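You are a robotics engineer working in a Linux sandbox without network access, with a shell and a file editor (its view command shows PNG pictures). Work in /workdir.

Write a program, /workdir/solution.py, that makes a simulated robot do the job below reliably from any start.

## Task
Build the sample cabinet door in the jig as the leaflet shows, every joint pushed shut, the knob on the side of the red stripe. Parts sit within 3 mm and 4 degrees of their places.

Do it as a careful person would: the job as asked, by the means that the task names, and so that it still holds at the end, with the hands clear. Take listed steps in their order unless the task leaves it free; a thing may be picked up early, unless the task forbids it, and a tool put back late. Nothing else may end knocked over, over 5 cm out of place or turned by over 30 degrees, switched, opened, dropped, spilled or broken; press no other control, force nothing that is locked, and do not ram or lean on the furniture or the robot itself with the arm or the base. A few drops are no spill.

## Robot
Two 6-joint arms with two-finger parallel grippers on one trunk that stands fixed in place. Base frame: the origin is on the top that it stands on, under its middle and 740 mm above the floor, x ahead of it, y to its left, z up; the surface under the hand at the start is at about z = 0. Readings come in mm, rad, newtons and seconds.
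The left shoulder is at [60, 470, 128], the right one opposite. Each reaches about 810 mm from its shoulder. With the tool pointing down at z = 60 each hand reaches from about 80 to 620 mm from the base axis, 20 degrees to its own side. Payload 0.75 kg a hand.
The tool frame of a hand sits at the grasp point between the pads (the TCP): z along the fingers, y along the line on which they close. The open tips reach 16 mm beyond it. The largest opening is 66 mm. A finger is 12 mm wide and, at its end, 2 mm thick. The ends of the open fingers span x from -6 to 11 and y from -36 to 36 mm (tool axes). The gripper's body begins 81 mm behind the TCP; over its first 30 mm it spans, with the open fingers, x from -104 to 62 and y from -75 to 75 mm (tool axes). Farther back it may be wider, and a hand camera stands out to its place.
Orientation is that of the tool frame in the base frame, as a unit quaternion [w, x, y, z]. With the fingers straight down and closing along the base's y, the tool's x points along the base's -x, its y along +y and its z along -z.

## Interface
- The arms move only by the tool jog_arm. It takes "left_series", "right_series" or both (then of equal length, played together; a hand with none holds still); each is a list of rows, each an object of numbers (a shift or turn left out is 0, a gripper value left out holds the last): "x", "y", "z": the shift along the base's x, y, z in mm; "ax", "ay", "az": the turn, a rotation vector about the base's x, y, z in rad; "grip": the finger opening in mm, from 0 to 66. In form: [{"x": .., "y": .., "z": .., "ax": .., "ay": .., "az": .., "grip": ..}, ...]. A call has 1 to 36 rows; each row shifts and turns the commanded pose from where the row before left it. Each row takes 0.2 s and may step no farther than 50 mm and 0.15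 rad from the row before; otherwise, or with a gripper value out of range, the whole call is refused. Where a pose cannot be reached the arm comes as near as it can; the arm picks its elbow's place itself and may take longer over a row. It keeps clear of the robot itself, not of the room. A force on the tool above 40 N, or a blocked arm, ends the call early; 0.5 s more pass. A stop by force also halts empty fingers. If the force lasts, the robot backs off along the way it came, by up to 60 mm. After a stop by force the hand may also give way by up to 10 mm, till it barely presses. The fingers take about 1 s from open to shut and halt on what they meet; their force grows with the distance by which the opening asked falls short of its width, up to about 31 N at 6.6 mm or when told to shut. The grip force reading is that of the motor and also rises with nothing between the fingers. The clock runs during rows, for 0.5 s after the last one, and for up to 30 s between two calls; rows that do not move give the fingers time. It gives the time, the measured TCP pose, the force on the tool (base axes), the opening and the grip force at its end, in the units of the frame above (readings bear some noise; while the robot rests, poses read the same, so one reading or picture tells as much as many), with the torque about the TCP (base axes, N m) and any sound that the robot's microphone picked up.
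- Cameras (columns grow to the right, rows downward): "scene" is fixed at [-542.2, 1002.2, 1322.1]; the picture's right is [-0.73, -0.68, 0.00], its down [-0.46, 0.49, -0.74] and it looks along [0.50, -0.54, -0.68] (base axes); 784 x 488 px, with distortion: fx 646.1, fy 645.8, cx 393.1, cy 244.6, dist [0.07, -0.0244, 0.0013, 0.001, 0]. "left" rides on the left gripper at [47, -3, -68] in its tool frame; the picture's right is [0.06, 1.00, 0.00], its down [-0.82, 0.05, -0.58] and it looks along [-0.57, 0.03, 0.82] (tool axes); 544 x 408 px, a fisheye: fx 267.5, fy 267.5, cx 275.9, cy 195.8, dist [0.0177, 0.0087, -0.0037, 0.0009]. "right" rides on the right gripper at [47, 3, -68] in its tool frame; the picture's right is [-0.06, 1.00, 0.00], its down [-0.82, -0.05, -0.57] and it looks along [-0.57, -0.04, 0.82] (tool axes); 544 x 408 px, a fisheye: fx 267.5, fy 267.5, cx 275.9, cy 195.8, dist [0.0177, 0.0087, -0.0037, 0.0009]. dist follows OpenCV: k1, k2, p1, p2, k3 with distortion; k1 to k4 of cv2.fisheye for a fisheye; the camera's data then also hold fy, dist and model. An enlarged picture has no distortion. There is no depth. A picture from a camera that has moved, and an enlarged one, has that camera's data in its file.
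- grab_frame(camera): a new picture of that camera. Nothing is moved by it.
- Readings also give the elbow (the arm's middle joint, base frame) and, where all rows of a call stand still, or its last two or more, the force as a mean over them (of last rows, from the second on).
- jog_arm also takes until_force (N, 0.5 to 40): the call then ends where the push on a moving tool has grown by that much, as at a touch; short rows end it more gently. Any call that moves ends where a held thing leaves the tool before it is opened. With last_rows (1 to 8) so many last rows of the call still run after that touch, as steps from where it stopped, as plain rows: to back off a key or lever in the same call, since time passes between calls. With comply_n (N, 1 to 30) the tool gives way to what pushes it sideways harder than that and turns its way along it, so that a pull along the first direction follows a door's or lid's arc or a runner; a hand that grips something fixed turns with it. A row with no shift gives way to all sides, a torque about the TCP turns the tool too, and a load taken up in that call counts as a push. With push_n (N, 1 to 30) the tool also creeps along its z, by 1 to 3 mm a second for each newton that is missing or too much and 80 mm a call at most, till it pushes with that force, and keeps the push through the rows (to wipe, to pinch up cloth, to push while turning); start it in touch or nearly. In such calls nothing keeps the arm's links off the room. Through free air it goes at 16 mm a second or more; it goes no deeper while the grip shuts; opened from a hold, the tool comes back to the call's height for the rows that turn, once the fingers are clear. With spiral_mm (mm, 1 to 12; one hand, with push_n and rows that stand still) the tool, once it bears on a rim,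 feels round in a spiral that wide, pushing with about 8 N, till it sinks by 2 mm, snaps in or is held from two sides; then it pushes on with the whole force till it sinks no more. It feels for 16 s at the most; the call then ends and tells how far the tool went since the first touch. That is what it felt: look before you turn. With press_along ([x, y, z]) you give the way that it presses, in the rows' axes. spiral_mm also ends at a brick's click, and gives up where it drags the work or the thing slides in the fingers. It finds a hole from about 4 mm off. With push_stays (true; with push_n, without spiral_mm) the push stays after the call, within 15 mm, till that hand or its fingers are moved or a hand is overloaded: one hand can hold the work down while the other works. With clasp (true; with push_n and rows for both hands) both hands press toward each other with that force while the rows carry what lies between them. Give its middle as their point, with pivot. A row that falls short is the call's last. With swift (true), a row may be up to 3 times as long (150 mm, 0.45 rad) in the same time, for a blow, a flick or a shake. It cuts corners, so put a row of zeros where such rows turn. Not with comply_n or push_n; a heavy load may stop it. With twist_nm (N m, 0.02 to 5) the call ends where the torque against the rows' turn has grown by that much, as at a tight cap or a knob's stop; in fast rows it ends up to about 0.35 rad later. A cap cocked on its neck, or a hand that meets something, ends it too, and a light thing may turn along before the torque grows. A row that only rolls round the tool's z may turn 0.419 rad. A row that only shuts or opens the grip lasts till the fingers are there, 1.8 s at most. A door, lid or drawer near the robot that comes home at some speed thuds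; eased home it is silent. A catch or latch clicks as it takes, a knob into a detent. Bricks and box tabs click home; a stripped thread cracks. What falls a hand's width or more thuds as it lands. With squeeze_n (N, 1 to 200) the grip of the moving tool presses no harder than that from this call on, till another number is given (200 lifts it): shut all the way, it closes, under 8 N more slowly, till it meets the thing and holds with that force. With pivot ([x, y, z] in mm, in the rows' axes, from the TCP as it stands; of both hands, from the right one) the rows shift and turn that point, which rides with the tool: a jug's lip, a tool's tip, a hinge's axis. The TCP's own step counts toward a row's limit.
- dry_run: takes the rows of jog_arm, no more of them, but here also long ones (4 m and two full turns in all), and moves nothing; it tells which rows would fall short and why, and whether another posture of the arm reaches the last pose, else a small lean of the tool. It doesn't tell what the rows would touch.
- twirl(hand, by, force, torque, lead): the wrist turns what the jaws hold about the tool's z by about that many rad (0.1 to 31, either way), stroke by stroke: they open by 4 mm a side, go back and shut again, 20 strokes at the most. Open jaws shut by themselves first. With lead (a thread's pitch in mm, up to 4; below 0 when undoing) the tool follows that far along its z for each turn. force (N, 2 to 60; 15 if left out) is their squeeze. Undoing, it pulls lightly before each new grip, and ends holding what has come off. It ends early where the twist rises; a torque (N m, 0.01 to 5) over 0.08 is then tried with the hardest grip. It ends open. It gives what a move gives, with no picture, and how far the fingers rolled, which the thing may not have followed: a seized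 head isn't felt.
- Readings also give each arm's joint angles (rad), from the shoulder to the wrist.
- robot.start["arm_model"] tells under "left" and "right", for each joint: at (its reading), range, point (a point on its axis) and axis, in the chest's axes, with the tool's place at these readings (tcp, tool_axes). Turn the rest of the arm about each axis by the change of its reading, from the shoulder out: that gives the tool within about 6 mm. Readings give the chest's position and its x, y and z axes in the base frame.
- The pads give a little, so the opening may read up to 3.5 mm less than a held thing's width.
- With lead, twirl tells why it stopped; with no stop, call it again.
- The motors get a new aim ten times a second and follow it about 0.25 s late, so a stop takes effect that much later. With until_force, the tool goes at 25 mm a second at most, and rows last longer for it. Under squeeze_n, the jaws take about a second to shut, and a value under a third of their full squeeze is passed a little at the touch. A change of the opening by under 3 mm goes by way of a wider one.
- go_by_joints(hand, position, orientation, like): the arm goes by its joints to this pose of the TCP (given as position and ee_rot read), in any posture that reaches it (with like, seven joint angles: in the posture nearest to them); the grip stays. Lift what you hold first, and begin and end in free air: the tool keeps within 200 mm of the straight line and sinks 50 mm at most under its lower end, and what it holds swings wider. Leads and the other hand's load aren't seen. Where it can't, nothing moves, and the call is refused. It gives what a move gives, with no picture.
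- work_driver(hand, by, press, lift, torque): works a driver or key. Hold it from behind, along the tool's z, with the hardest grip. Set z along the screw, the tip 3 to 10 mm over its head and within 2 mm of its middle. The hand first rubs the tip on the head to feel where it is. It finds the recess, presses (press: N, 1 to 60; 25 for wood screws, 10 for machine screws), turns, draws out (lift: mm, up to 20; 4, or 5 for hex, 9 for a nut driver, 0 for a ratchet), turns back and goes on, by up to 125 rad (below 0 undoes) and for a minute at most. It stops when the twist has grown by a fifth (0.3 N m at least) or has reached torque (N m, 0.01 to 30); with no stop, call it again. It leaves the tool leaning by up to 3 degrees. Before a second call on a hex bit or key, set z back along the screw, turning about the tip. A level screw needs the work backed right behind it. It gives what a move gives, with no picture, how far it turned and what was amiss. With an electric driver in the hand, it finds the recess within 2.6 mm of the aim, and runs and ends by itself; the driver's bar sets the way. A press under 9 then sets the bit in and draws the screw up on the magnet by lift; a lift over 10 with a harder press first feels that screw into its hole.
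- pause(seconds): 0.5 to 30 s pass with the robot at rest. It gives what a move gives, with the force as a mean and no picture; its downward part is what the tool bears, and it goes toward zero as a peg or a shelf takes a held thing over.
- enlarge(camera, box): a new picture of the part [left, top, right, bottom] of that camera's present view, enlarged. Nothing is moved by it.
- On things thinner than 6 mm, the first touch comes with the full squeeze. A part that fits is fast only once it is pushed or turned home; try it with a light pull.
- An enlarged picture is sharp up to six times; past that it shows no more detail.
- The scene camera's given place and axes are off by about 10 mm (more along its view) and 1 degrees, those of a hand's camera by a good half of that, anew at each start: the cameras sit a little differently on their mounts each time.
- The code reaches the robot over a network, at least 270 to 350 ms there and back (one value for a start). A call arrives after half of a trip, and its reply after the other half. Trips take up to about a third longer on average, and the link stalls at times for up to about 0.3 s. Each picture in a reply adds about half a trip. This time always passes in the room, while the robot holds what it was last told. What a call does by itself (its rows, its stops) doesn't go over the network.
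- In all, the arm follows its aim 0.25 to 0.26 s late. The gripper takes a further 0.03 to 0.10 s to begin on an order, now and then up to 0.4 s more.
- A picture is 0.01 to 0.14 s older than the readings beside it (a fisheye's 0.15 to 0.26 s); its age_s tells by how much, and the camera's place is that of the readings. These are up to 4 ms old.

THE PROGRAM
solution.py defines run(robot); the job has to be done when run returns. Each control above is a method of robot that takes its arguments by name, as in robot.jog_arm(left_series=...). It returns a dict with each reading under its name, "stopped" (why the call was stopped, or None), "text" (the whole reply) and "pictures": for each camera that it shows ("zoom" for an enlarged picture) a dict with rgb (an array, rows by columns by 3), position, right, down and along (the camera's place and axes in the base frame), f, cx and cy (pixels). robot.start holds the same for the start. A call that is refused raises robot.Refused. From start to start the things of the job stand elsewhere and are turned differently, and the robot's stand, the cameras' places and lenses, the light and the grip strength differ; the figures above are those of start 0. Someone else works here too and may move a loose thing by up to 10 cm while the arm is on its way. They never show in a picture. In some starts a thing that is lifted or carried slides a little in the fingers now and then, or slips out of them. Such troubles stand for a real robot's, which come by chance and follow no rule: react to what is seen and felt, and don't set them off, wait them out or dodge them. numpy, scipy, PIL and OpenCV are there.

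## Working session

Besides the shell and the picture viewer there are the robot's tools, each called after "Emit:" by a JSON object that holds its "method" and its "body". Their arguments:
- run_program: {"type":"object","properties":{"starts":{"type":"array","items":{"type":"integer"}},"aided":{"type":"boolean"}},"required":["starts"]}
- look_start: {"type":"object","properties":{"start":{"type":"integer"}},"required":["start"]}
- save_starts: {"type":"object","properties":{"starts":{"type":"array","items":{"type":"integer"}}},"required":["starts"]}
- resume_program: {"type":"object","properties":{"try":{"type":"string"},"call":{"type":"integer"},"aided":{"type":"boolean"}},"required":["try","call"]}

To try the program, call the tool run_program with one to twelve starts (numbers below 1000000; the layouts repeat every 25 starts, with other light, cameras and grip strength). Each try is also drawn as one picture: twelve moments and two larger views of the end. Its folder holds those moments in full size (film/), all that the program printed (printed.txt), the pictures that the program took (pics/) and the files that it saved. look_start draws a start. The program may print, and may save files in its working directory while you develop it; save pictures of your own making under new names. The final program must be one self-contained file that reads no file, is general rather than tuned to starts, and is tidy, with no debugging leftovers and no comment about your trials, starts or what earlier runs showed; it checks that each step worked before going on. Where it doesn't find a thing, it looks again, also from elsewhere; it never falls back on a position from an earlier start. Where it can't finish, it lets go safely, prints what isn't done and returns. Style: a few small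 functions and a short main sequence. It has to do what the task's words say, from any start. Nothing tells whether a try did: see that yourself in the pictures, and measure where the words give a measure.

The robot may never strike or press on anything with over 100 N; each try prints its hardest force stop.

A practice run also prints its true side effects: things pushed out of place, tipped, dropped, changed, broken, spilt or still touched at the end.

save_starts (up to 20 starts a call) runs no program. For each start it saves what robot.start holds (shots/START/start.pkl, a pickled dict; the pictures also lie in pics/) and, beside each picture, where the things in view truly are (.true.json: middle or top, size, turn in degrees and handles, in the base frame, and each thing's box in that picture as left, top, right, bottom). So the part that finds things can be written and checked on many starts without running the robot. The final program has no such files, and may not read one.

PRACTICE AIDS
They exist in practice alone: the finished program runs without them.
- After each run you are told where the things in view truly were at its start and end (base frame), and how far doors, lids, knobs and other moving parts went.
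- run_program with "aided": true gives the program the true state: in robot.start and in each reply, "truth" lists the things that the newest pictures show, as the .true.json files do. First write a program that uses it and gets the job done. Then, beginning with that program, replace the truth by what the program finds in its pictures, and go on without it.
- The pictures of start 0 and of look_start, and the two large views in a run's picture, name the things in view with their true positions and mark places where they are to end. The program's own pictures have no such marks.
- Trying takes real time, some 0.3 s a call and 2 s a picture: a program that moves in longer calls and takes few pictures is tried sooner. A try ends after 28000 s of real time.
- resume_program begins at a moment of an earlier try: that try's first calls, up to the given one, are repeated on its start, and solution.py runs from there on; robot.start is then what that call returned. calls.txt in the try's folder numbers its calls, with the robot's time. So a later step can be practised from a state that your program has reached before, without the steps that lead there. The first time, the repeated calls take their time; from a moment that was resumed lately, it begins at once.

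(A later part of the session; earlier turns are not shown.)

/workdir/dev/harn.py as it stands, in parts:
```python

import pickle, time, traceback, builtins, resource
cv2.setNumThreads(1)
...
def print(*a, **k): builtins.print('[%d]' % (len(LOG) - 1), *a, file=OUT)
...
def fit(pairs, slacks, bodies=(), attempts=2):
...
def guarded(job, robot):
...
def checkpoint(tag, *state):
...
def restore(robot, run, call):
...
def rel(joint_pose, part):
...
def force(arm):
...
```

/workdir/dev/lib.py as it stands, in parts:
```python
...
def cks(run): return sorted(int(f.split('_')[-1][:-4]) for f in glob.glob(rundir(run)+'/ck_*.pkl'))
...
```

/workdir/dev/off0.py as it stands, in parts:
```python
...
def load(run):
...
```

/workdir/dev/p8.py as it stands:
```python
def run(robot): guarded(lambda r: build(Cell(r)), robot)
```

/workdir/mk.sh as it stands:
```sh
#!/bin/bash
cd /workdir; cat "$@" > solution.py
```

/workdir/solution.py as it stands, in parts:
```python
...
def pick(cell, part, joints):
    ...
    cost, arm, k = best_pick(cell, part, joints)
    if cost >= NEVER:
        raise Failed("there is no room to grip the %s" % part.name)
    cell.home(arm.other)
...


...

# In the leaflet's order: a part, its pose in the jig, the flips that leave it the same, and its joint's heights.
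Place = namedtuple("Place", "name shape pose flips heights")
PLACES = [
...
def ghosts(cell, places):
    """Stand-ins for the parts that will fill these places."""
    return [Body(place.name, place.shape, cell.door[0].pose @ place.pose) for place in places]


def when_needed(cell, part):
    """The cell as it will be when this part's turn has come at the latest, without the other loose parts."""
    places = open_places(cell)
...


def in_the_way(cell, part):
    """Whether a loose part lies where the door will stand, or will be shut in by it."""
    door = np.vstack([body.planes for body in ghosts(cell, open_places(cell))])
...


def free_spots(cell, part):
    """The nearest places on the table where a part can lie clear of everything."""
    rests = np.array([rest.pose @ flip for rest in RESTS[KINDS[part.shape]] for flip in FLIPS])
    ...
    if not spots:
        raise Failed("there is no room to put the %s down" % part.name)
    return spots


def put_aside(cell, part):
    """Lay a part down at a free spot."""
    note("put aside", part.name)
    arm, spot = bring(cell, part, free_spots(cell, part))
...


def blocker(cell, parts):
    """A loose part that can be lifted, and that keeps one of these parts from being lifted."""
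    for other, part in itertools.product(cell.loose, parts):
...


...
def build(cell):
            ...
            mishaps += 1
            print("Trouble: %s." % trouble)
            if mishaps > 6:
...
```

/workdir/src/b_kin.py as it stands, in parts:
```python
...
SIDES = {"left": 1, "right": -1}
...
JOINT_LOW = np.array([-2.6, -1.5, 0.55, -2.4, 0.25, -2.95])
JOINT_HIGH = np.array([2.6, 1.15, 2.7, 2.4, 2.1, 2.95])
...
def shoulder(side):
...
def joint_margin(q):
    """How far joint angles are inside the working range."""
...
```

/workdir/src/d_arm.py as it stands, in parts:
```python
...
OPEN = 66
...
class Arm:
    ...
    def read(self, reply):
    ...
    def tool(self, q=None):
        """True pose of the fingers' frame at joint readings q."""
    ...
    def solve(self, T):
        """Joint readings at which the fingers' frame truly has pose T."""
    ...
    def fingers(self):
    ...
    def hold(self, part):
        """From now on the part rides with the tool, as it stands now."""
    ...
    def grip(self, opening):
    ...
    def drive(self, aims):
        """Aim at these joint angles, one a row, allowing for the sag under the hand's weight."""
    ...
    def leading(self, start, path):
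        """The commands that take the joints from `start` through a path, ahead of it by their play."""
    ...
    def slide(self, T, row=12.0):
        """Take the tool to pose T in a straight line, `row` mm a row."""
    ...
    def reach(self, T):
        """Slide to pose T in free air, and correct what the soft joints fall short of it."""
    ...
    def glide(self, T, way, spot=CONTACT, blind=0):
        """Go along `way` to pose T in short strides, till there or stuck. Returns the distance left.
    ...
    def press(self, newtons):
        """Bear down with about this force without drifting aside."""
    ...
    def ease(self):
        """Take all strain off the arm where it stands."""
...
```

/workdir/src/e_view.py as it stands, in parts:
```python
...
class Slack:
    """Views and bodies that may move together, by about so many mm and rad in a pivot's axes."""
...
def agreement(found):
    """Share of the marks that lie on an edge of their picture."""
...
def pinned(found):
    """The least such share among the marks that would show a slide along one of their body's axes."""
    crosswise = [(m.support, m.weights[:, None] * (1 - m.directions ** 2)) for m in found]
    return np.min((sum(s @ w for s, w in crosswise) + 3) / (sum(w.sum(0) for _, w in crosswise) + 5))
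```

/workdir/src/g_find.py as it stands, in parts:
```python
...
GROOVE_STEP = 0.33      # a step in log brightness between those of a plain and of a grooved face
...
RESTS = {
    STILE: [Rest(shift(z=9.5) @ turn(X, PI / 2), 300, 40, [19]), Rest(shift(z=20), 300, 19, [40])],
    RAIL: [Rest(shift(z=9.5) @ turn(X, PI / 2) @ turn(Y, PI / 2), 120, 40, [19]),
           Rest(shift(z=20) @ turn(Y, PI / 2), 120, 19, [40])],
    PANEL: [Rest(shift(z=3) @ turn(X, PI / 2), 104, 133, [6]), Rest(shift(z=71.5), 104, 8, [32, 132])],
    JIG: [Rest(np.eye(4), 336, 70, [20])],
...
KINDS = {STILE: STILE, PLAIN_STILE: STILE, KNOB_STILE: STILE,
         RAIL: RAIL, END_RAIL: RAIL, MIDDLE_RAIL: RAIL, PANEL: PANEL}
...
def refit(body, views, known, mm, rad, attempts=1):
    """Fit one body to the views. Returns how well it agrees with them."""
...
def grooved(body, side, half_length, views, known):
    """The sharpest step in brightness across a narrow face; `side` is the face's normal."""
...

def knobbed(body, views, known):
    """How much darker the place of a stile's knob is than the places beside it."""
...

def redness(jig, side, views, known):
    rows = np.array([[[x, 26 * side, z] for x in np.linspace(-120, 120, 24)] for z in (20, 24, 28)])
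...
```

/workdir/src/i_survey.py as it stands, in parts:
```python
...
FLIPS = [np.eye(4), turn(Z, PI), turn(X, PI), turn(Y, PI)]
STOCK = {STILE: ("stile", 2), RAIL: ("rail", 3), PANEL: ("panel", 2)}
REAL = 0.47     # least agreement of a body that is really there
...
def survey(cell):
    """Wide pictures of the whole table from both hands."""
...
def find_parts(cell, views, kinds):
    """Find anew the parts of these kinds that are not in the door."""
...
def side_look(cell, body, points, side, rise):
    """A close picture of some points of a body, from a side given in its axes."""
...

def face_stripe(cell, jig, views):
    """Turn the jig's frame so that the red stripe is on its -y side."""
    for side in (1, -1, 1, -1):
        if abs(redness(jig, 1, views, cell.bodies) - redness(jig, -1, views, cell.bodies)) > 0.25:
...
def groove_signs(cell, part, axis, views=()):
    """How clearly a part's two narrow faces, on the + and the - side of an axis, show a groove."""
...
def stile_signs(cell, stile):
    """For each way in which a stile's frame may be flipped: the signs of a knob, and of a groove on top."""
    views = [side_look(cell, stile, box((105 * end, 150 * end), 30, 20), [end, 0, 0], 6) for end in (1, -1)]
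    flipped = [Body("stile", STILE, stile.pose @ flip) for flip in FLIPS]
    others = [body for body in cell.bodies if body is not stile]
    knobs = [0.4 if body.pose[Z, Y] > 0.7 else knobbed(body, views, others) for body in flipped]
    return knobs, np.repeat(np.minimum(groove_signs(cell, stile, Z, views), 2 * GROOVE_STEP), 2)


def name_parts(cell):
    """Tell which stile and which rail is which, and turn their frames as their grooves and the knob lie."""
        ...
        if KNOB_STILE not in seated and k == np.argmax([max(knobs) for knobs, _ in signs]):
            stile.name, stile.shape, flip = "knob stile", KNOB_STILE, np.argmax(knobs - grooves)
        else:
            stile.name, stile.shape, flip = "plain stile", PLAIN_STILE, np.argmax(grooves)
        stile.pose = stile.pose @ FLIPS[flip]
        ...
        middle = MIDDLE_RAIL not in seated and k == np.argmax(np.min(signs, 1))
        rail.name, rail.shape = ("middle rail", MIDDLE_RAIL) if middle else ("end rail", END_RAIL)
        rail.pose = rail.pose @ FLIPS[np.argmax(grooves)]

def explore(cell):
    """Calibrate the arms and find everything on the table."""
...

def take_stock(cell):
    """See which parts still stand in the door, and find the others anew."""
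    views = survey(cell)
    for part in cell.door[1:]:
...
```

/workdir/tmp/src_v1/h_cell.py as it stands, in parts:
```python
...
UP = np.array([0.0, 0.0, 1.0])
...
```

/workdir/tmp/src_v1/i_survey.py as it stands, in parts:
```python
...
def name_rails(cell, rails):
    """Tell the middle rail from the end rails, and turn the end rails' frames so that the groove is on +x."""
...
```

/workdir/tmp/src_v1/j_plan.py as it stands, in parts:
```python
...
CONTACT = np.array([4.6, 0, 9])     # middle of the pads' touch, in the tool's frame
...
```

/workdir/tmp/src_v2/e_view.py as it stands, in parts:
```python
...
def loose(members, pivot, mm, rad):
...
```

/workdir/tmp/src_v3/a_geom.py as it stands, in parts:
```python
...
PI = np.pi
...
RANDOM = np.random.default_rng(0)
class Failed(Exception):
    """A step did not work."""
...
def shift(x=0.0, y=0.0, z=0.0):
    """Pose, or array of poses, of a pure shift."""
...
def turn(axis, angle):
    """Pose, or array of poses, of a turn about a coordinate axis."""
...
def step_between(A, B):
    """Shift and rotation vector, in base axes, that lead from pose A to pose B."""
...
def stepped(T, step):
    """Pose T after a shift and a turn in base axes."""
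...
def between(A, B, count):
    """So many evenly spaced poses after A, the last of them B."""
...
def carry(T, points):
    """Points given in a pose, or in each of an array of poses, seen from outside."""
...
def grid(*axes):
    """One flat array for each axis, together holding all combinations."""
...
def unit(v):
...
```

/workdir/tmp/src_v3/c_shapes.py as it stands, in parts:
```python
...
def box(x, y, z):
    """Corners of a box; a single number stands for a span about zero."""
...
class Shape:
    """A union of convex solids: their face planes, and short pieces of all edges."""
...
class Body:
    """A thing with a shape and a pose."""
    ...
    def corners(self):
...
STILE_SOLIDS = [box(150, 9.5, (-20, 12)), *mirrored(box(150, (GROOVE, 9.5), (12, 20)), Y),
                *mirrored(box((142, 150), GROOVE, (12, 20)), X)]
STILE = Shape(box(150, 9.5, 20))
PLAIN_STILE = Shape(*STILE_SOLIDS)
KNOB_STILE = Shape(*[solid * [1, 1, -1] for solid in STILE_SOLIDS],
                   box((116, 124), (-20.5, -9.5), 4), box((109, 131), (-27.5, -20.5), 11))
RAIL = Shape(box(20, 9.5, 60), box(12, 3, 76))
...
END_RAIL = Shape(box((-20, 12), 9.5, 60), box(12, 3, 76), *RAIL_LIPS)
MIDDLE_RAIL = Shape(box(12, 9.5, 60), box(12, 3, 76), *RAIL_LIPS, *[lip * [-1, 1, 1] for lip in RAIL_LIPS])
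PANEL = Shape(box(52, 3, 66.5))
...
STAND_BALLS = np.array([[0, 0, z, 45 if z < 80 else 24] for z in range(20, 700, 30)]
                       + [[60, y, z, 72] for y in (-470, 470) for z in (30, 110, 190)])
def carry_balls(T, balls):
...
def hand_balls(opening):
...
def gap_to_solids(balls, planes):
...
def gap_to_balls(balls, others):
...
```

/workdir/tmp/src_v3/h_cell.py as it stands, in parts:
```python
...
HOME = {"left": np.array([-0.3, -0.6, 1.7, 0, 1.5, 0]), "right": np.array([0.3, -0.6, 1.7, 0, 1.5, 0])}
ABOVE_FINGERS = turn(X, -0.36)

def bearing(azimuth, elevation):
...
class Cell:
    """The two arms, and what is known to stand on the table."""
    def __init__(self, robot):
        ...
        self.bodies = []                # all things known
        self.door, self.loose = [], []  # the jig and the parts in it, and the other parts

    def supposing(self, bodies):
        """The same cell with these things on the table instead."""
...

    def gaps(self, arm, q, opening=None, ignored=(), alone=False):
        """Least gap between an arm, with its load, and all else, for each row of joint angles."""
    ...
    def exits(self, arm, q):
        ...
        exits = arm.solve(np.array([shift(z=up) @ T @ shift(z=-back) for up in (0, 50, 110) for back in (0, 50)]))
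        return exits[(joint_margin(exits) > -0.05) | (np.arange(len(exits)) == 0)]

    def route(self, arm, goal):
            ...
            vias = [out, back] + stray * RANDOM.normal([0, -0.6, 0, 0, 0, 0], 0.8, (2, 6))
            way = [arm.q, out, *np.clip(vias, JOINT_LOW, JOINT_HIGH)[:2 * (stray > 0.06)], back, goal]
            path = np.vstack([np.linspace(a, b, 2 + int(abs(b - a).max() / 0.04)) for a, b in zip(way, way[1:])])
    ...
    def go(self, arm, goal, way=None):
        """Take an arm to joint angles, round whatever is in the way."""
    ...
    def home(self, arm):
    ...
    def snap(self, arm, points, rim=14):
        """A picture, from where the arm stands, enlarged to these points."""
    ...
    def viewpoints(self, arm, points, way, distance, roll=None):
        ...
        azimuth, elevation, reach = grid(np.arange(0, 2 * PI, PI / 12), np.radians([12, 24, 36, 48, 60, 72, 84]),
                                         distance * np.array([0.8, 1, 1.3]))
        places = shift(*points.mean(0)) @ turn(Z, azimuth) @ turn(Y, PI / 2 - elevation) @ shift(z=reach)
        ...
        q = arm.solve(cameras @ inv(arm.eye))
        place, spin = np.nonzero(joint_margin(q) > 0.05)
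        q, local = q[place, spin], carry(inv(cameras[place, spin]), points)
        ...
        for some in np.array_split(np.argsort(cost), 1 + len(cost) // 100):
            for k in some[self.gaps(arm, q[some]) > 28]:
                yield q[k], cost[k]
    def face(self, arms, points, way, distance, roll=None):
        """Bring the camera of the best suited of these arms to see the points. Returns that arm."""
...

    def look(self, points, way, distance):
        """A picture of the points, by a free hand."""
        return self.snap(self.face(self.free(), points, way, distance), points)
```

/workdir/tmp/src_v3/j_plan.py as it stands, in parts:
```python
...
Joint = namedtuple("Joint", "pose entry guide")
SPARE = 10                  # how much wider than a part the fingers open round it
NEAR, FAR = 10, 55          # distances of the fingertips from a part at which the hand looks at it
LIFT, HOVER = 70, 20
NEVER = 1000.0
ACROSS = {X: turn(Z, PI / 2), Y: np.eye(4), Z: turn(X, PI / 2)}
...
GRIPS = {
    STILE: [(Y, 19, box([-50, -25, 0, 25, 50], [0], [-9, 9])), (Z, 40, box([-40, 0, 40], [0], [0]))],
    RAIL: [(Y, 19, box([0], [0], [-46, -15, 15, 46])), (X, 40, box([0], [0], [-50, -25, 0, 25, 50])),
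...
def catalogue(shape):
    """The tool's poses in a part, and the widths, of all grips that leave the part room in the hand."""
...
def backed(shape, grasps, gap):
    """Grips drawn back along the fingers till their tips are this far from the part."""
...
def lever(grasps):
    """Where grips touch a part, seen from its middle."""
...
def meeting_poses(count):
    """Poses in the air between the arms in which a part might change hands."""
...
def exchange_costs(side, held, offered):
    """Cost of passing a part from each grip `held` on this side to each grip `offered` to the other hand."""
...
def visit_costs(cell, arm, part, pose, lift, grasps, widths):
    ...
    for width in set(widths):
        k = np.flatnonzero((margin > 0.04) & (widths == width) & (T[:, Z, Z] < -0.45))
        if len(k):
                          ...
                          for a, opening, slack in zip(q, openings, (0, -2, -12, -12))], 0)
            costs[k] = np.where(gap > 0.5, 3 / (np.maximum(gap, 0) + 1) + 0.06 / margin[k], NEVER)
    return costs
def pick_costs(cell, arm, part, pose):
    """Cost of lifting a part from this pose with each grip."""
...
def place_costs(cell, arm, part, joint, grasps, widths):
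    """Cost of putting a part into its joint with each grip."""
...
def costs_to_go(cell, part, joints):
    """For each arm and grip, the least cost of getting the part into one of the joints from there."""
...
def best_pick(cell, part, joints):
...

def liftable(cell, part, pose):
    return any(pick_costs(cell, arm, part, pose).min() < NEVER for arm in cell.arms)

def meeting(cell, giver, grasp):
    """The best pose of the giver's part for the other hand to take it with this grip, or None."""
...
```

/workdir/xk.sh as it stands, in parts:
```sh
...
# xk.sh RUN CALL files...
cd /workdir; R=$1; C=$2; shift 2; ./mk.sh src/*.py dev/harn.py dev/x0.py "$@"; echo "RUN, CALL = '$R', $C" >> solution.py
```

```bash
cd /workdir && python - <<'EOF'
def sub(path, old, new, count=1):
    s=open(path).read(); assert old in s, (path, old[:60]); open(path,'w').write(s.replace(old,new,count))
def cut(path, a, b, new=''):
    s=open(path).read(); i=s.index(a); j=s.index(b,i) if b else len(s); open(path,'w').write(s[:i]+new+s[j:])
# shapes
sub('src/c_shapes.py','''KNOB_STILE = Shape(*[solid * [1, 1, -1] for solid in STILE_SOLIDS],
                   box((116, 124), (-20.5, -9.5), 4), box((109, 131), (-27.5, -20.5), 11))''','''KNOB = Shape(box((116, 124), (-20.5, -9.5), 4), box((109, 131), (-27.5, -20.5), 11))
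KNOB_STILE = Shape(*[solid * [1, 1, -1] for solid in STILE_SOLIDS], *KNOB.solids)''')
cut('src/g_find.py','def knobbed','def redness')
# cell
sub('src/h_cell.py','(joint_margin(exits) > -0.05)','(joint_margin(exits) > 0)')
sub('src/h_cell.py','np.clip(vias, JOINT_LOW, JOINT_HIGH)','np.clip(vias, JOINT_LOW + EASY, JOINT_HIGH - EASY)')
sub('src/h_cell.py','ABOVE_FINGERS =','EASY = 0.15     # rad that the joints keep from their limits where there is a choice\nABOVE_FINGERS =')
sub('src/h_cell.py','distance * np.array([0.8, 1, 1.3]))','distance * np.array([0.8, 1, 1.3, 1.7, 2.3]))')
sub('src/h_cell.py','np.nonzero(joint_margin(q) > 0.05)','np.nonzero(joint_margin(q) > EASY)')
sub('src/h_cell.py','self.gaps(arm, q[some]) > 28]','self.gaps(arm, q[some]) > 35]')
sub('src/h_cell.py','''    def look(self, points, way, distance):
        """A picture of the points, by a free hand."""
        return self.snap(self.face(self.free(), points, way, distance), points)''','''    def look(self, points, way, distance, rim=14):
        """A picture of the points, by a free hand."""
        return self.snap(self.face(self.free(), points, way, distance), points, rim)''')
# survey
cut('src/i_survey.py','    flipped = [Body("stile"','    return knobs','''    knobs = [Body("knob", KNOB, stile.pose @ flip) for flip in FLIPS]
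    knobs = [0.35 if knob.pose[Z, Y] > 0.7 else refit(knob, views, cell.bodies, 1, 0) for knob in knobs]
''')
cut('src/i_survey.py','def name_parts','def explore','''def name_rails(cell):
    """The middle rail is the one whose back, too, shows a groove."""
    rails = sorted((part for part in cell.loose if KINDS[part.shape] is RAIL), key=lambda rail: rail.back)
    for rail in rails:
        middle = rail is rails[-1] and all(part.shape is not MIDDLE_RAIL for part in cell.door)
        rail.name, rail.shape = ("middle rail", MIDDLE_RAIL) if middle else ("end rail", END_RAIL)


def name_parts(cell):
    """Tell which stile and which rail is which, and turn their frames as their grooves and the knob lie."""
    stiles, rails = ([part for part in cell.loose if part.shape is kind] for kind in (STILE, RAIL))
    signs = [stile_signs(cell, stile) for stile in stiles]
    note("stiles", np.round(signs, 2).tolist())
    for k, (stile, (knobs, grooves)) in enumerate(zip(stiles, signs)):
        if k == np.argmax([max(knobs) for knobs, _ in signs]):
            stile.name, stile.shape, flip = "knob stile", KNOB_STILE, np.argmax(knobs - grooves / 3)
        else:
            stile.name, stile.shape, flip = "plain stile", PLAIN_STILE, np.argmax(grooves)
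        stile.pose = stile.pose @ FLIPS[flip]
    for rail in rails:
        grooves = groove_signs(cell, rail, X)
        note("rail", grooves.round(2))
        rail.pose, rail.back = rail.pose @ FLIPS[np.argmax(grooves)], grooves.min()
    name_rails(cell)


''')
cut('src/i_survey.py','\n\ndef take_stock',None)
# plan
sub('src/j_plan.py','NEVER = 1000.0','TIGHT, NEVER = 10.0, 1000.0     # costs of a grip for which there is hardly room, and none')
sub('src/j_plan.py','box([-50, -25, 0, 25, 50], [0], [-9, 9])','box([-50, -25, 0, 25, 50], [0], [-10.5, 10.5])')
sub('src/j_plan.py','(margin > 0.04) &','(margin > -0.05) &')
sub('src/j_plan.py','''            costs[k] = np.where(gap > 0.5, 3 / (np.maximum(gap, 0) + 1) + 0.06 / margin[k], NEVER)''','''            costs[k] = (np.interp(gap, [-2.6, -2.5, 0, 0.5, 2, 8, 30], [NEVER, 4 * TIGHT, TIGHT, 2, 1, 0.3, 0])
                        + np.interp(margin[k], [-0.05, 0, 0.04, 0.15, 0.6], [3 * TIGHT, TIGHT, 1.5, 0.4, 0]))''')
cut('src/j_plan.py','def liftable','def meeting(','''def lift_cost(cell, part, pose):
    return min(pick_costs(cell, arm, part, pose).min() for arm in cell.arms)


def liftable(cell, part):
    return lift_cost(cell, part, part.pose) < NEVER


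''')
EOF
cat > src/k_skills.py <<'EOF'


# ---------------------------------------------------------------- gripping and carrying

def note(*words):
    print(*words)


IN_HAND = np.array([1, 0, 1, 0, 1, 0])     # the ways in which a part can slide and turn between the pads
CLEAR, PINNED = 0.5, 0.42                   # least agreements of a part that is clearly seen


def in_hand(arm, mm, rad):
    """The slack of the held part between the fingers."""
    return Slack([arm.load], arm.tool() @ shift(*CONTACT), 0.7 + mm * IN_HAND[:3], 0.012 + rad * IN_HAND[3:])


def square_up(arm):
    """Take the held part to lie flat and midway between the pads."""
    axis = np.rint(arm.grasp[:3, Y])
    arm.grasp = stepped(arm.grasp, np.r_[-axis * (axis @ arm.grasp[:3, 3]), np.cross(arm.grasp[:3, Y], axis)])
    arm.load.pose = arm.tool() @ inv(arm.grasp)


def locate(cell, part, pairs, slacks, freedoms, least=CLEAR):
    """Fit a part with more and more freedom till its edges clearly agree. Returns all marks, or None."""
    before = part.pose
    for freedom in freedoms:
        found = fit(pairs, slacks + [freedom], cell.bodies, 2 + int(freedom.sigma.max()))
        own = [marks for marks in found if marks.body is part]
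        note("    fit", sys._getframe(1).f_code.co_name, part.name, round(agreement(own), 2), round(pinned(own), 2), rel(before, part))
        if agreement(own) > least and pinned(own) > PINNED:
            for arm in cell.arms:
                if arm.load is part:
                    arm.hold(part)
            return found
        part.pose = before
    return None


def sight(cell, arm, part, mm, rad):
    """Measure a part that the hand is nearing with its camera."""
    scales = (1,) if arm.other.load is part else (1, 3)
    freedoms = [Slack([part], shift(*part.pose[:3, 3]), mm * scale, rad * scale) for scale in scales]
    if not locate(cell, part, [(cell.snap(arm, part.corners, 25), part)], [], freedoms):
        raise Failed("the %s is not where it was" % part.name)


def find_in_hand(cell, arm):
    """Measure with the other hand's camera how the part lies in the fingers."""
    part, toward = arm.load, unit(shoulder(arm.other.side) + 500 * UP - arm.tool()[:3, 3])
    way = arm.tool()[:3, Y] * np.sign(arm.tool()[:3, Y] @ toward)
    square_up(arm)
    for stray in (0, 0.5, 0.8):
        view = cell.look(part.corners, way + 0.5 * toward + RANDOM.normal(0, stray, 3), 280, 40)
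        freedoms = [in_hand(arm, mm, mm / 80) for mm in (3, 15, 45)]
        if locate(cell, part, [(view, part)], [Slack([view], part.pose, 2.5, 0.008)], freedoms, CLEAR + 0.05):
            return square_up(arm)
    raise Failed("the %s is not to be seen in the hand" % part.name)


def close_on(cell, arm, part, grasp, width):
    """Approach a part, steering by the hand's camera, and grip it."""
    cell.go(arm, arm.solve(part.pose @ backed(part.shape, grasp, FAR)))
    sight(cell, arm, part, 3, 0.025)
    arm.reach(part.pose @ backed(part.shape, grasp, NEAR))
    sight(cell, arm, part, 1.5, 0.015)
    arm.width = width
    arm.grip(width + SPARE)
    arm.reach(part.pose @ backed(part.shape, grasp, NEAR))
    if arm.glide(part.pose @ grasp @ shift(z=-1), (part.pose @ grasp)[:3, Z]) > 4:
        raise Failed("the fingers were held back at the %s" % part.name)
    arm.ease()
    miss = step_between(np.eye(4), inv(part.pose @ grasp) @ arm.tool())
    arm.hold(part)
    arm.grip(0)
    note("  grip", arm.side, width, arm.opening, miss.round(2), lever(grasp).round(), grasp[:3, Z].round(2))
    if not width - 4 < arm.opening < width + 1.5:
        arm.load = None
        raise Failed("the fingers did not meet the %s" % part.name)
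    square_up(arm)


def let_go(arm, spare=SPARE):
    """Open the hand and draw it back."""
    part, arm.load = arm.load, None
    arm.grip(arm.width + spare)
    arm.slide(arm.tool() @ inv(arm.grasp) @ backed(part.shape, arm.grasp, FAR), 10)
    arm.grip(OPEN)


def lift(cell, arm):
    """Raise the hand straight up, as far as it easily goes."""
    poses = shift(z=np.arange(10, 180, 10)) @ arm.tool()
    q = arm.solve(poses)
    free = (joint_margin(q) > -0.05) & (cell.gaps(arm, q, ignored=[arm.load]) > -5)
    if free[0]:
        arm.slide(poses[np.cumprod(free).sum() - 1], 10)


def pick(cell, part, joints):
    """Lift a part with the hand and grip that lead most easily to one of the joints."""
    cost, arm, k = best_pick(cell, part, joints)
    if cost >= NEVER:
        raise Failed("there is no room to grip the %s" % part.name)
    cell.home(arm.other)
    close_on(cell, arm, part, *[a[k] for a in catalogue(part.shape)])
    lift(cell, arm)
    before = Body(part.name, part.shape, part.pose)
    seen = locate(cell, part, [(cell.snap(arm, part.corners, 25), part)], [], [in_hand(arm, 1, 0.01)])
    if not seen or strayed(before, part) > 5:
        find_in_hand(cell, arm)
    square_up(arm)
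    return arm


def strayed(before, after):
    return norm(after.corners - before.corners, axis=1).max()


def hand_over(cell, giver, costs):
    """Pass the part to the other hand, with the grip that costs least."""
    part, taker = giver.load, giver.other
    grasps, widths = catalogue(part.shape)
    cell.home(taker)
    for k in np.argsort(costs)[:min(20, (costs < NEVER).sum())]:
        pose = meeting(cell, giver, grasps[k])
        if pose is not None:
            cell.go(giver, giver.solve(pose @ giver.grasp))
            find_in_hand(cell, giver)
            if gap_to_balls(carry_balls(giver.grasp, hand_balls(giver.width + SPARE)),
                            carry_balls(grasps[k], hand_balls(widths[k] + SPARE))) < 4:
                return giver
            close_on(cell, taker, part, grasps[k], widths[k])
            let_go(giver)
            cell.home(giver)
            return taker
    raise Failed("the %s cannot change hands" % part.name)


def bring(cell, arm, joints):
    """Bring the held part over one of the joints, in a hand that can put it in. Returns that arm and joint."""
    part = arm.load
    togo = costs_to_go(cell, part, joints)
    for passes in range(6):
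        held = arm.grasp[None], np.array([arm.width])
        costs = [place_costs(cell, arm, part, joint, *held)[0] for joint in joints]
        passing = exchange_costs(arm.side, held, catalogue(part.shape))[0] + togo[arm.other]
        note("  costs", round(min(costs), 1), round(passing.min(), 1))
        if min(costs) < min(NEVER, passing.min() + 0.5 + passes ** 3):
            joint = joints[np.argmin(costs)]
            cell.home(arm.other)
            cell.go(arm, arm.solve(shift(z=joint.entry + 2 * HOVER) @ joint.pose @ arm.grasp))
            return arm, joint
        arm = hand_over(cell, arm, passing)
    raise Failed("no grip suits the %s" % part.name)


def show_back(cell, arm):
    """Turn the held rail's back to the other hand's camera, and see whether it has a groove."""
    rail, poses = arm.load, meeting_poses(6000)
    q = arm.solve(poses @ arm.grasp)
    q = q[(poses[:, :3, X] @ [0, SIDES[arm.side], -1] > 1.1) & (joint_margin(q) > EASY)]
    q = q[cell.gaps(arm, q) > 35]
    if len(q):
        cell.go(arm, q[abs(q - arm.q).sum(1).argmin()])
        find_in_hand(cell, arm)
        view = side_look(cell, rail, box([-20], 9.5, 60), [-1, 0, 0], 0)
        rail.back = grooved(rail, np.array([-1, 0, 0]), 50, [view], cell.bodies)
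        note("  back", round(rail.back, 2))
        name_rails(cell)


# ---------------------------------------------------------------- closing joints

def door_views(cell, observer, points):
    """Pictures of these points and of the whole door from two sides, as a list for each side."""
    whole, groups = np.vstack([body.corners for body in cell.door] + [points]), []
    ways = bearing(SIDES[observer.side] * np.array([1.05, 2.6]), 0.5)
    for way in sorted(ways, key=lambda way: -way @ (observer.tool()[:3, 3] - points.mean(0))):
        cell.face([observer], points, way, 280)
        groups.append([cell.snap(observer, points), cell.snap(observer, whole)])
    return groups


def measure(cell, observer, part):
    """Measure a part at its joint against the door. Returns how far it was from where it was thought to be."""
    holder, points = observer.other, np.vstack([part.corners, part.corners - 45 * UP])
    points = points[points[:, Z] < points[:, Z].min() + 180]
    groups, pivot = door_views(cell, observer, points), shift(*points.mean(0))
    slacks, views = [Slack(group, pivot, 1.5, 0.005) for group in groups], sum(groups, [])
    if holder.load is part:
        views.append(cell.snap(holder, points))
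        slacks.append(Slack([views[-1], part], pivot, 2, 0.008))
        freedoms, least = [in_hand(holder, mm, mm / 80) for mm in (2, 6, 15)], CLEAR
    else:
        freedoms, least = [Slack([part], part.pose, [1.5, 1, 2.5], 0.015)], 0.33
    before = Body(part.name, part.shape, part.pose)
    found = locate(cell, part, list(itertools.product(views, cell.door + [part])), slacks, freedoms, least)
    if not found:
        raise Failed("the %s is not where it should be" % part.name)
    note("  door", np.round([agreement([m for m in found if m.body is b]) for b in cell.door], 2))
    for body in cell.door:
        if missing([marks for marks in found if marks.body is body]):
            raise Failed("the %s has left its place" % body.name)
    return strayed(before, part)


def line_up(cell, arm, joint):
    """Hold the part over its joint, till measuring it changes little."""
    for clearance in (2 * HOVER, HOVER, HOVER, HOVER):
        arm.reach(shift(z=joint.entry + clearance) @ joint.pose @ arm.grasp)
        if measure(cell, arm.other, arm.load) < 2.5 and clearance == HOVER:
            break


def tip_in(arm, joint):
    """Lay a stile into the jig: one end first, along to the end block, then the other end."""
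    def tilted(x, z, tilt):
        return joint.pose @ shift(x + 150, 0, z - 20) @ turn(Y, tilt) @ shift(-150, 0, 20) @ arm.grasp

    arm.reach(tilted(-5, 28, 0.04))
    arm.glide(tilted(-5, 7, 0.04), -UP, blind=12)
    poses = [tilted(-5, 7, 0.04), tilted(4, 7, 0.04), tilted(4, 1, 0), tilted(0, -6, 0)]
    path = arm.solve(np.vstack([poses[:1]] + [between(a, b, 6) for a, b in zip(poses, poses[1:])]))
    arm.drive(arm.leading(path[0], path[1:]))


def lower(arm, joint, offset):
    """Lower the part into its joint, set off a little in the joint's axes. Returns the height left."""
    part, pose = arm.load, joint.pose @ shift(*offset)
    if part.shape is PLAIN_STILE:
        tip_in(arm, joint)
    else:
        foot = part.shape.corners[:, Z].min() * joint.pose[Z, :3]
        arm.glide(shift(z=-6) @ pose @ arm.grasp, -UP, carry(inv(arm.grasp), foot), joint.guide + 9)
    note("  lowered", rel(joint.pose, part), force(arm))
    return (part.pose - joint.pose)[Z, 3]


def insert(cell, arm, joint):
    """Put the held part into its joint and push it home."""
    for offset in ((0, 0), (0, 0), (1.5, 0), (-1.5, 0), (0, 1.2), (0, -1.2)):
        line_up(cell, arm, joint)
        if lower(arm, joint, offset) < 5:
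            arm.press(6 if arm.load.shape is PANEL else 15)
            arm.ease()
            note("  pressed", rel(joint.pose, arm.load), force(arm))
            let_go(arm, 2 * SPARE)
            return
        arm.ease()
        arm.slide(shift(z=joint.entry + 2 * HOVER - (arm.load.pose - joint.pose)[Z, 3]) @ arm.tool(), 4)
    raise Failed("the %s does not go into its joint" % arm.load.name)


def fit_part(cell, arm, joints):
    """Bring the held part to one of the joints, close the joint and check it."""
    part = arm.load
    arm, joint = bring(cell, arm, joints)
    checkpoint(part.name, cell, arm, joint)
    insert(cell, arm, joint)
    part.pose = joint.pose
    cell.home(arm.other)
    if measure(cell, arm, part) > 5:
        raise Failed("the %s does not sit in its place" % part.name)
    part.pose = joint.pose
    cell.loose.remove(part)
    cell.door.append(part)
EOF
cat > src/l_main.py <<'EOF'


# ---------------------------------------------------------------- the leaflet's steps

# In the leaflet's order: a part, its pose in the jig, the flips that leave it the same, and its joint's heights.
Place = namedtuple("Place", "name shape pose flips heights")
PLACES = [
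    Place("plain stile", PLAIN_STILE, shift(z=32), FLIPS[:2], (20, 20)),
    *[Place("end rail", END_RAIL, end @ shift(-130, 0, 112), FLIPS[::2], (16, 16)) for end in FLIPS[:2]],
    Place("middle rail", MIDDLE_RAIL, shift(z=112), FLIPS, (16, 16)),
    *[Place("panel", PANEL, shift(x, 0, 112), FLIPS, (142.5, 126.5)) for x in (-65, 65)],
    Place("knob stile", KNOB_STILE, shift(z=192), FLIPS[:1], (16, 16))]
PATIENCE = 12       # mishaps


def open_places(cell):
    return [place for place in PLACES
            if all(norm((cell.door[0].pose @ place.pose - part.pose)[:3, 3]) > 10 for part in cell.door)]


def ghosts(cell, places):
    """Stand-ins for the parts that will fill these places."""
    return [Body(place.name, place.shape, cell.door[0].pose @ place.pose) for place in places]


def next_joints(cell):
    """The joints for the leaflet's next step."""
    places = open_places(cell)
    return [Joint(cell.door[0].pose @ place.pose @ flip, *place.heights)
            for place in places if place.shape is places[0].shape for flip in place.flips]


def when_needed(cell, part):
    """The cell as it will be when this part's turn has come at the latest, without the other loose parts."""
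    places = open_places(cell)
    turn_number = max(k for k, place in enumerate(places) if place.shape is part.shape)
    return cell.supposing([b for b in cell.bodies if b not in cell.loose] + ghosts(cell, places[:turn_number]))


def in_the_way(cell, part):
    """Whether a loose part lies where the door will stand, or will be shut in by it."""
    door = np.vstack([body.planes for body in ghosts(cell, open_places(cell))])
    now, later = (lift_cost(state, part, part.pose) for state in (cell, when_needed(cell, part)))
    return gap_to_solids(carry_balls(part.pose, part.shape.balls), door) < 5 or later > now + TIGHT


def free_spots(cell, part):
    """The nearest places on the table where a part can lie clear of everything."""
    rests = np.array([rest.pose @ flip for rest in RESTS[KINDS[part.shape]] for flip in FLIPS])
    rests = rests[abs(carry(rests, part.shape.corners)[..., Z].min(1)) < 0.1]
    rest = rests[np.argmax(rests[:, Z, :3] @ part.pose[Z, :3] - rests[:, Z, 3] / 80)]
    x, y, yaw = grid(np.arange(100, 560, 35), np.arange(-350, 540, 35), np.arange(0, 2 * PI, PI / 4))
    poses = shift(x, y) @ turn(Z, yaw) @ rest
    others = np.vstack([b.planes for b in cell.bodies + [cell.unseen] + ghosts(cell, PLACES) if b is not part])
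    later, spots = when_needed(cell, part), []
    for pose in poses[np.argsort(norm((poses - part.pose)[:, :3, 3], axis=1) + RANDOM.uniform(0, 80, len(poses)))]:
        balls = carry_balls(pose, part.shape.balls)
        if (abs(balls[:, X] - 330).max() < 280 and gap_to_balls(balls, STAND_BALLS) > 30
                and gap_to_solids(balls, others) > 35 and lift_cost(later, part, pose) < TIGHT / 2):
            spots.append(Joint(pose, 20, 0))
            if len(spots) == 8:
                break
    if not spots:
        raise Failed("there is no room to put the %s down" % part.name)
    return spots


def put_aside(cell, part):
    """Lay a part down at a free spot."""
    note("put aside", part.name)
    spots = free_spots(cell, part)
    arm, spot = bring(cell, cell.holder() or pick(cell, part, spots), spots)
    arm.glide(shift(z=-5) @ spot.pose @ arm.grasp, -UP, blind=10)
    arm.ease()
    let_go(arm)
    part.pose = spot.pose


def blocker(cell, parts):
    """A loose part that can be lifted, and that keeps one of these parts from being lifted."""
    for other, part in itertools.product(cell.loose, parts):
        without = cell.supposing([body for body in cell.bodies if body is not other])
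        if other is not part and liftable(without, part) and liftable(cell, other):
            return other
    raise Failed("there is no room to grip the %s" % parts[0].name)


def fetch(cell, parts):
    """Pick up one of these parts, or first move one that is in the way."""
    awkward = [part for part in cell.loose if in_the_way(cell, part)]
    wanted = [part for part in awkward if part not in parts] or awkward or parts
    movable = [part for part in wanted if liftable(cell, part)] or [blocker(cell, wanted)]
    if movable[0] not in parts:
        return put_aside(cell, movable[0])
    joints = next_joints(cell)
    arm = pick(cell, min(movable, key=lambda part: best_pick(cell, part, joints)[0]), joints)
    backs = [part.back for part in cell.loose if KINDS[part.shape] is RAIL]
    if arm.load.shape is END_RAIL and max(backs) - arm.load.back < GROOVE_STEP / 2 < arm.load.back:
        show_back(cell, arm)


def advance(cell):
    """Do the next thing: fetch the leaflet's next part, or put it in."""
    parts, arm = [part for part in cell.loose if part.shape is open_places(cell)[0].shape], cell.holder()
    if not arm:
        fetch(cell, parts)
    elif arm.load in parts:
        fit_part(cell, arm, next_joints(cell))
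    else:
        put_aside(cell, arm.load)


# ---------------------------------------------------------------- after a mishap

def withdraw(cell):
    """Get both hands clear of things; a part that is held stays in one hand."""
    for arm in cell.arms:
        arm.ease()
        if arm.load and arm.other.load:
            let_go(arm)
        elif not arm.load and (arm.opening < OPEN - 5 or cell.gaps(arm, arm.q[None])[0] < 20):
            arm.grip(max(arm.opening, arm.width) + SPARE)
            arm.slide(arm.tool() @ shift(z=-70), 8)
            arm.grip(OPEN)
    arm = cell.holder()
    if arm and cell.supposing(cell.door).gaps(arm, arm.q[None], alone=True)[0] < 10:
        lift(cell, arm)


def take_stock(cell):
    """See which parts stand in the door, and find the others anew."""
    views, before = survey(cell), cell.door[1:]
    cell.bodies = [body for body in cell.bodies if body not in before]
    cell.door, cell.loose = cell.door[:1], cell.loose + before
    parts = ghosts(cell, PLACES)
    for part in parts:
        seen = Body(part.name, part.shape, part.pose)
        others = [body for body in cell.bodies + cell.loose if strays(body, part)]
        found = fit([(view, seen) for view in views], [Slack([seen], seen.pose, 2, 0.01)], others)
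        note("   stands", part.name, round(agreement(found), 2), round(pinned(found), 2), strayed(part, seen).round(1))
        stood = not all(strays(body, part) for body in before)
        if not missing(found) if stood else agreement(found) > REAL and pinned(found) > PINNED:
            if strayed(part, seen) < 5:
                cell.door.append(part)
    cell.bodies += cell.door[1:]
    find_parts(cell, views, list(STOCK))
    name_parts(cell)


def strays(body, part):
    return norm((body.pose - part.pose)[:3, 3]) > 10


def recover(cell, again):
    """Look at the part in the hand or, with none there or when the trouble has come again, at everything."""
    withdraw(cell)
    arm = cell.holder()
    if arm:
        find_in_hand(cell, arm)
        if not again or arm.load.shape is PANEL:
            return
        put_aside(cell, arm.load)
    take_stock(cell)


def build(cell):
    """Work till the door is whole, looking things over after each mishap."""
    troubles = []
    while True:
        try:
            if not cell.explored:
                explore(cell)
            elif troubles:
                recover(cell, troubles[-1] in troubles[:-1])
            while open_places(cell):
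                checkpoint("advance", cell)
                advance(cell)
            return
        except (Failed, cell.robot.Refused) as trouble:
            print("Trouble: %s." % trouble)
            troubles.append(str(trouble))
            if len(troubles) == PATIENCE:
                return


def finish(cell):
    """Put down whatever is held, and take both hands clear."""
    steps = [withdraw, lambda cell: cell.holder() and put_aside(cell, cell.holder().load)]
    for step in steps + [functools.partial(park, arm=arm) for arm in cell.arms]:
        try:
            step(cell)
        except (Failed, cell.robot.Refused) as trouble:
            print("Trouble: %s." % trouble)


def park(cell, arm):
    """Take an arm home. What it still holds is set down below it."""
    cell.home(arm)
    if arm.load:
        arm.glide(shift(z=-arm.load.corners[:, Z].min() - 5) @ arm.tool(), -UP)
        arm.ease()
        let_go(arm)
        cell.home(arm)


def main(robot):
    cell = Cell(robot)
    build(cell)
    finish(cell)
    left_out = [place.name for place in (open_places(cell) if cell.door else PLACES)]
    print("Not fitted: %s." % ", ".join(left_out) if left_out else "The door is built.")
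EOF
python - <<'EOF'
def sub(path, old, new, count=1):
    s=open(path).read(); assert old in s, (path, old[:60]); open(path,'w').write(s.replace(old,new,count))
sub('src/h_cell.py','''    def gaps(''','''    def holder(self):
        return next((arm for arm in self.arms if arm.load), None)

    def gaps(''')
sub('src/h_cell.py','''the jig and the parts in it, and the other parts
''','''the jig and the parts in it, and the other parts
        self.explored = False
''')
sub('src/i_survey.py','''    face_stripe(cell, jig, views)
    name_parts(cell)''','''    face_stripe(cell, jig, views)
    name_parts(cell)
    cell.explored = True''')
s=open('src/e_view.py').read()
s=s.replace('''    crosswise = [(m.support, m.weights[:, None] * (1 - m.directions ** 2)) for m in found]
    return np.min((sum(s @ w for s, w in crosswise) + 3) / (sum(w.sum(0) for _, w in crosswise) + 5))
''','''    crosswise = [(m.support, m.weights[:, None] * (1 - m.directions ** 2)) for m in found]
    return np.min((sum(s @ w for s, w in crosswise) + 3) / (sum(w.sum(0) for _, w in crosswise) + 5))


def missing(found):
    """Whether marks that should be seen clearly lack their edges."""
    return sum((0.3 - m.support) @ m.weights for m in found) > 2
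''')
open('src/e_view.py','w').write(s)
sub('dev/harn.py','import pickle,','import sys, pickle,')
open('dev/p8.py','w').write('def run(robot): guarded(main, robot)\n')
EOF
./mk.sh src/*.py dev/harn.py dev/p8.py; python dev/names.py
```

```text
unused restore
unused method __getattr__
unused method persistent_id
```

```bash
cd /workdir && python - <<'EOF'
def sub(path, old, new, count=1):
    s=open(path).read(); assert old in s, (path, old[:60]); open(path,'w').write(s.replace(old,new,count))
def cut(path, a, b, new=''):
    s=open(path).read(); i=s.index(a); j=s.index(b,i) if b else len(s); open(path,'w').write(s[:i]+new+s[j:])
cut('src/k_skills.py','def lift(','def pick','''def draw_off(cell, arm, way, length):
    """Move the hand away in a straight line, for as much of this length as is free."""
    lengths = np.arange(0, length + 1, 10)
    poses = shift(*np.outer(way, lengths)) @ arm.tool()
    q = arm.solve(poses)
    gaps = cell.gaps(arm, q, ignored=[arm.load])
    free = (joint_margin(q) > np.where(lengths > LIFT, 0.05, -0.08)) & (gaps > min(gaps[0] - 4, 10))
    arm.slide(poses[np.cumprod(free[1:]).sum()], 10)


''')
sub('src/k_skills.py','    lift(cell, arm)\n','    draw_off(cell, arm, UP, HIGH)\n')
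sub('src/j_plan.py','LIFT, HOVER = 70, 20','HOVER, LIFT, HIGH = 20, 70, 170')
sub('src/l_main.py','''            arm.slide(arm.tool() @ shift(z=-70), 8)
''','''            draw_off(cell, arm, -arm.tool()[:3, Z], LIFT)
''')
sub('src/l_main.py','        lift(cell, arm)\n','        draw_off(cell, arm, UP, HIGH)\n')
sub('src/l_main.py','''    withdraw(cell)
    arm = cell.holder()
    if arm:
        find''','''    arm = cell.holder()
    if arm:
        find''')
sub('src/l_main.py','''        try:
            if not cell.explored:''','''        try:
            if troubles:
                withdraw(cell)
            if not cell.explored:''')
sub('src/l_main.py','''    for other, part in itertools.product(cell.loose, parts):''','''    for other, part in itertools.product(movers(cell), parts):''')
sub('src/l_main.py','''awkward = [part for part in cell.loose if''','''awkward = [part for part in movers(cell) if''')
sub('src/l_main.py','''def blocker(''','''def movers(cell):
    """The loose parts that could be picked up again from the bare table."""
    return [part for part in cell.loose if part.shape is not PANEL]


def blocker(''')
sub('src/l_main.py','if not again or arm.load.shape is PANEL:','if not again or arm.load not in movers(cell):')
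EOF
./mk.sh src/*.py dev/harn.py dev/p8.py; python dev/names.py; cat > tmp/t47.py <<'EOF'
exec(open('/workdir/dev/lib.py').read())
cv2.setNumThreads(1)
for run in sys.argv[1:]:
    cell=restore(run,cks(run)[0])[0]; row=[]; t=time.time()
    for a in cell.arms: a.q=HOME[a.side]
    aw=[p.name for p in movers(cell) if in_the_way(cell,p)]
    while open_places(cell):
        pl=open_places(cell)[0]; J=next_joints(cell); parts=[p for p in cell.loose if p.shape is pl.shape]
        c,p=min((best_pick(cell,p,J)[0],i) for i,p in enumerate(parts)); p=parts[p]; row.append(round(float(c),1))
        k=np.argmin([min(place_costs(cell,a,p,j,*catalogue(p.shape)).min() for a in cell.arms) for j in J])
        p.pose=J[k].pose; cell.loose.remove(p); cell.door.append(p)
    print(run[-3:],aw,row,round(time.time()-t))
EOF
export OMP_NUM_THREADS=1; python tmp/t47.py 016_start10{0,1,2,3,4,5} & python tmp/t47.py 016_start1{06,07,08,09,10,11}; wait
```

```text
unused restore
unused method __getattr__
unused method persistent_id
106 [] [1.0, 3.7, 1001.9, 5.1, 3.2, 4.0, 0.8] 3
107 [] [1.5, 3.6, 3.6, 3.8, 0.8, 3.0, 0.9] 1
108 [] [1.1, 3.6, 4.6, 3.7, 0.8, 2.2, 1.1] 1
109 [] [1.4, 3.6, 3.6, 4.0, 1.9, 2.1, 1.2] 1
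110 [] [1.3, 3.5, 25.0, 3.6, 1.8, 1.9, 0.9] 1
111 [] [2.4, 3.6, 3.8, 4.3, 2.3, 2.6, 1.3] 1
100 ['knob stile'] [1.0, 3.6, 3.8, 4.6, 3.1, 3.9, 1000.6] 3
101 [] [1.2, 3.5, 5.9, 3.8, 0.9, 3.8, 1.0] 1
102 [] [1.2, 3.6, 3.7, 3.7, 1.0, 3.9, 4.5] 1
103 ['middle rail'] [1.0, 3.6, 3.6, 1001.8, 1.2, 4.1, 1.9] 1
104 [] [1.2, 3.5, 3.6, 3.9, 0.7, 3.4, 1.0] 1
105 ['knob stile'] [1.4, 3.4, 3.6, 3.6, 2.4, 2.6, 1000.9] 1
```

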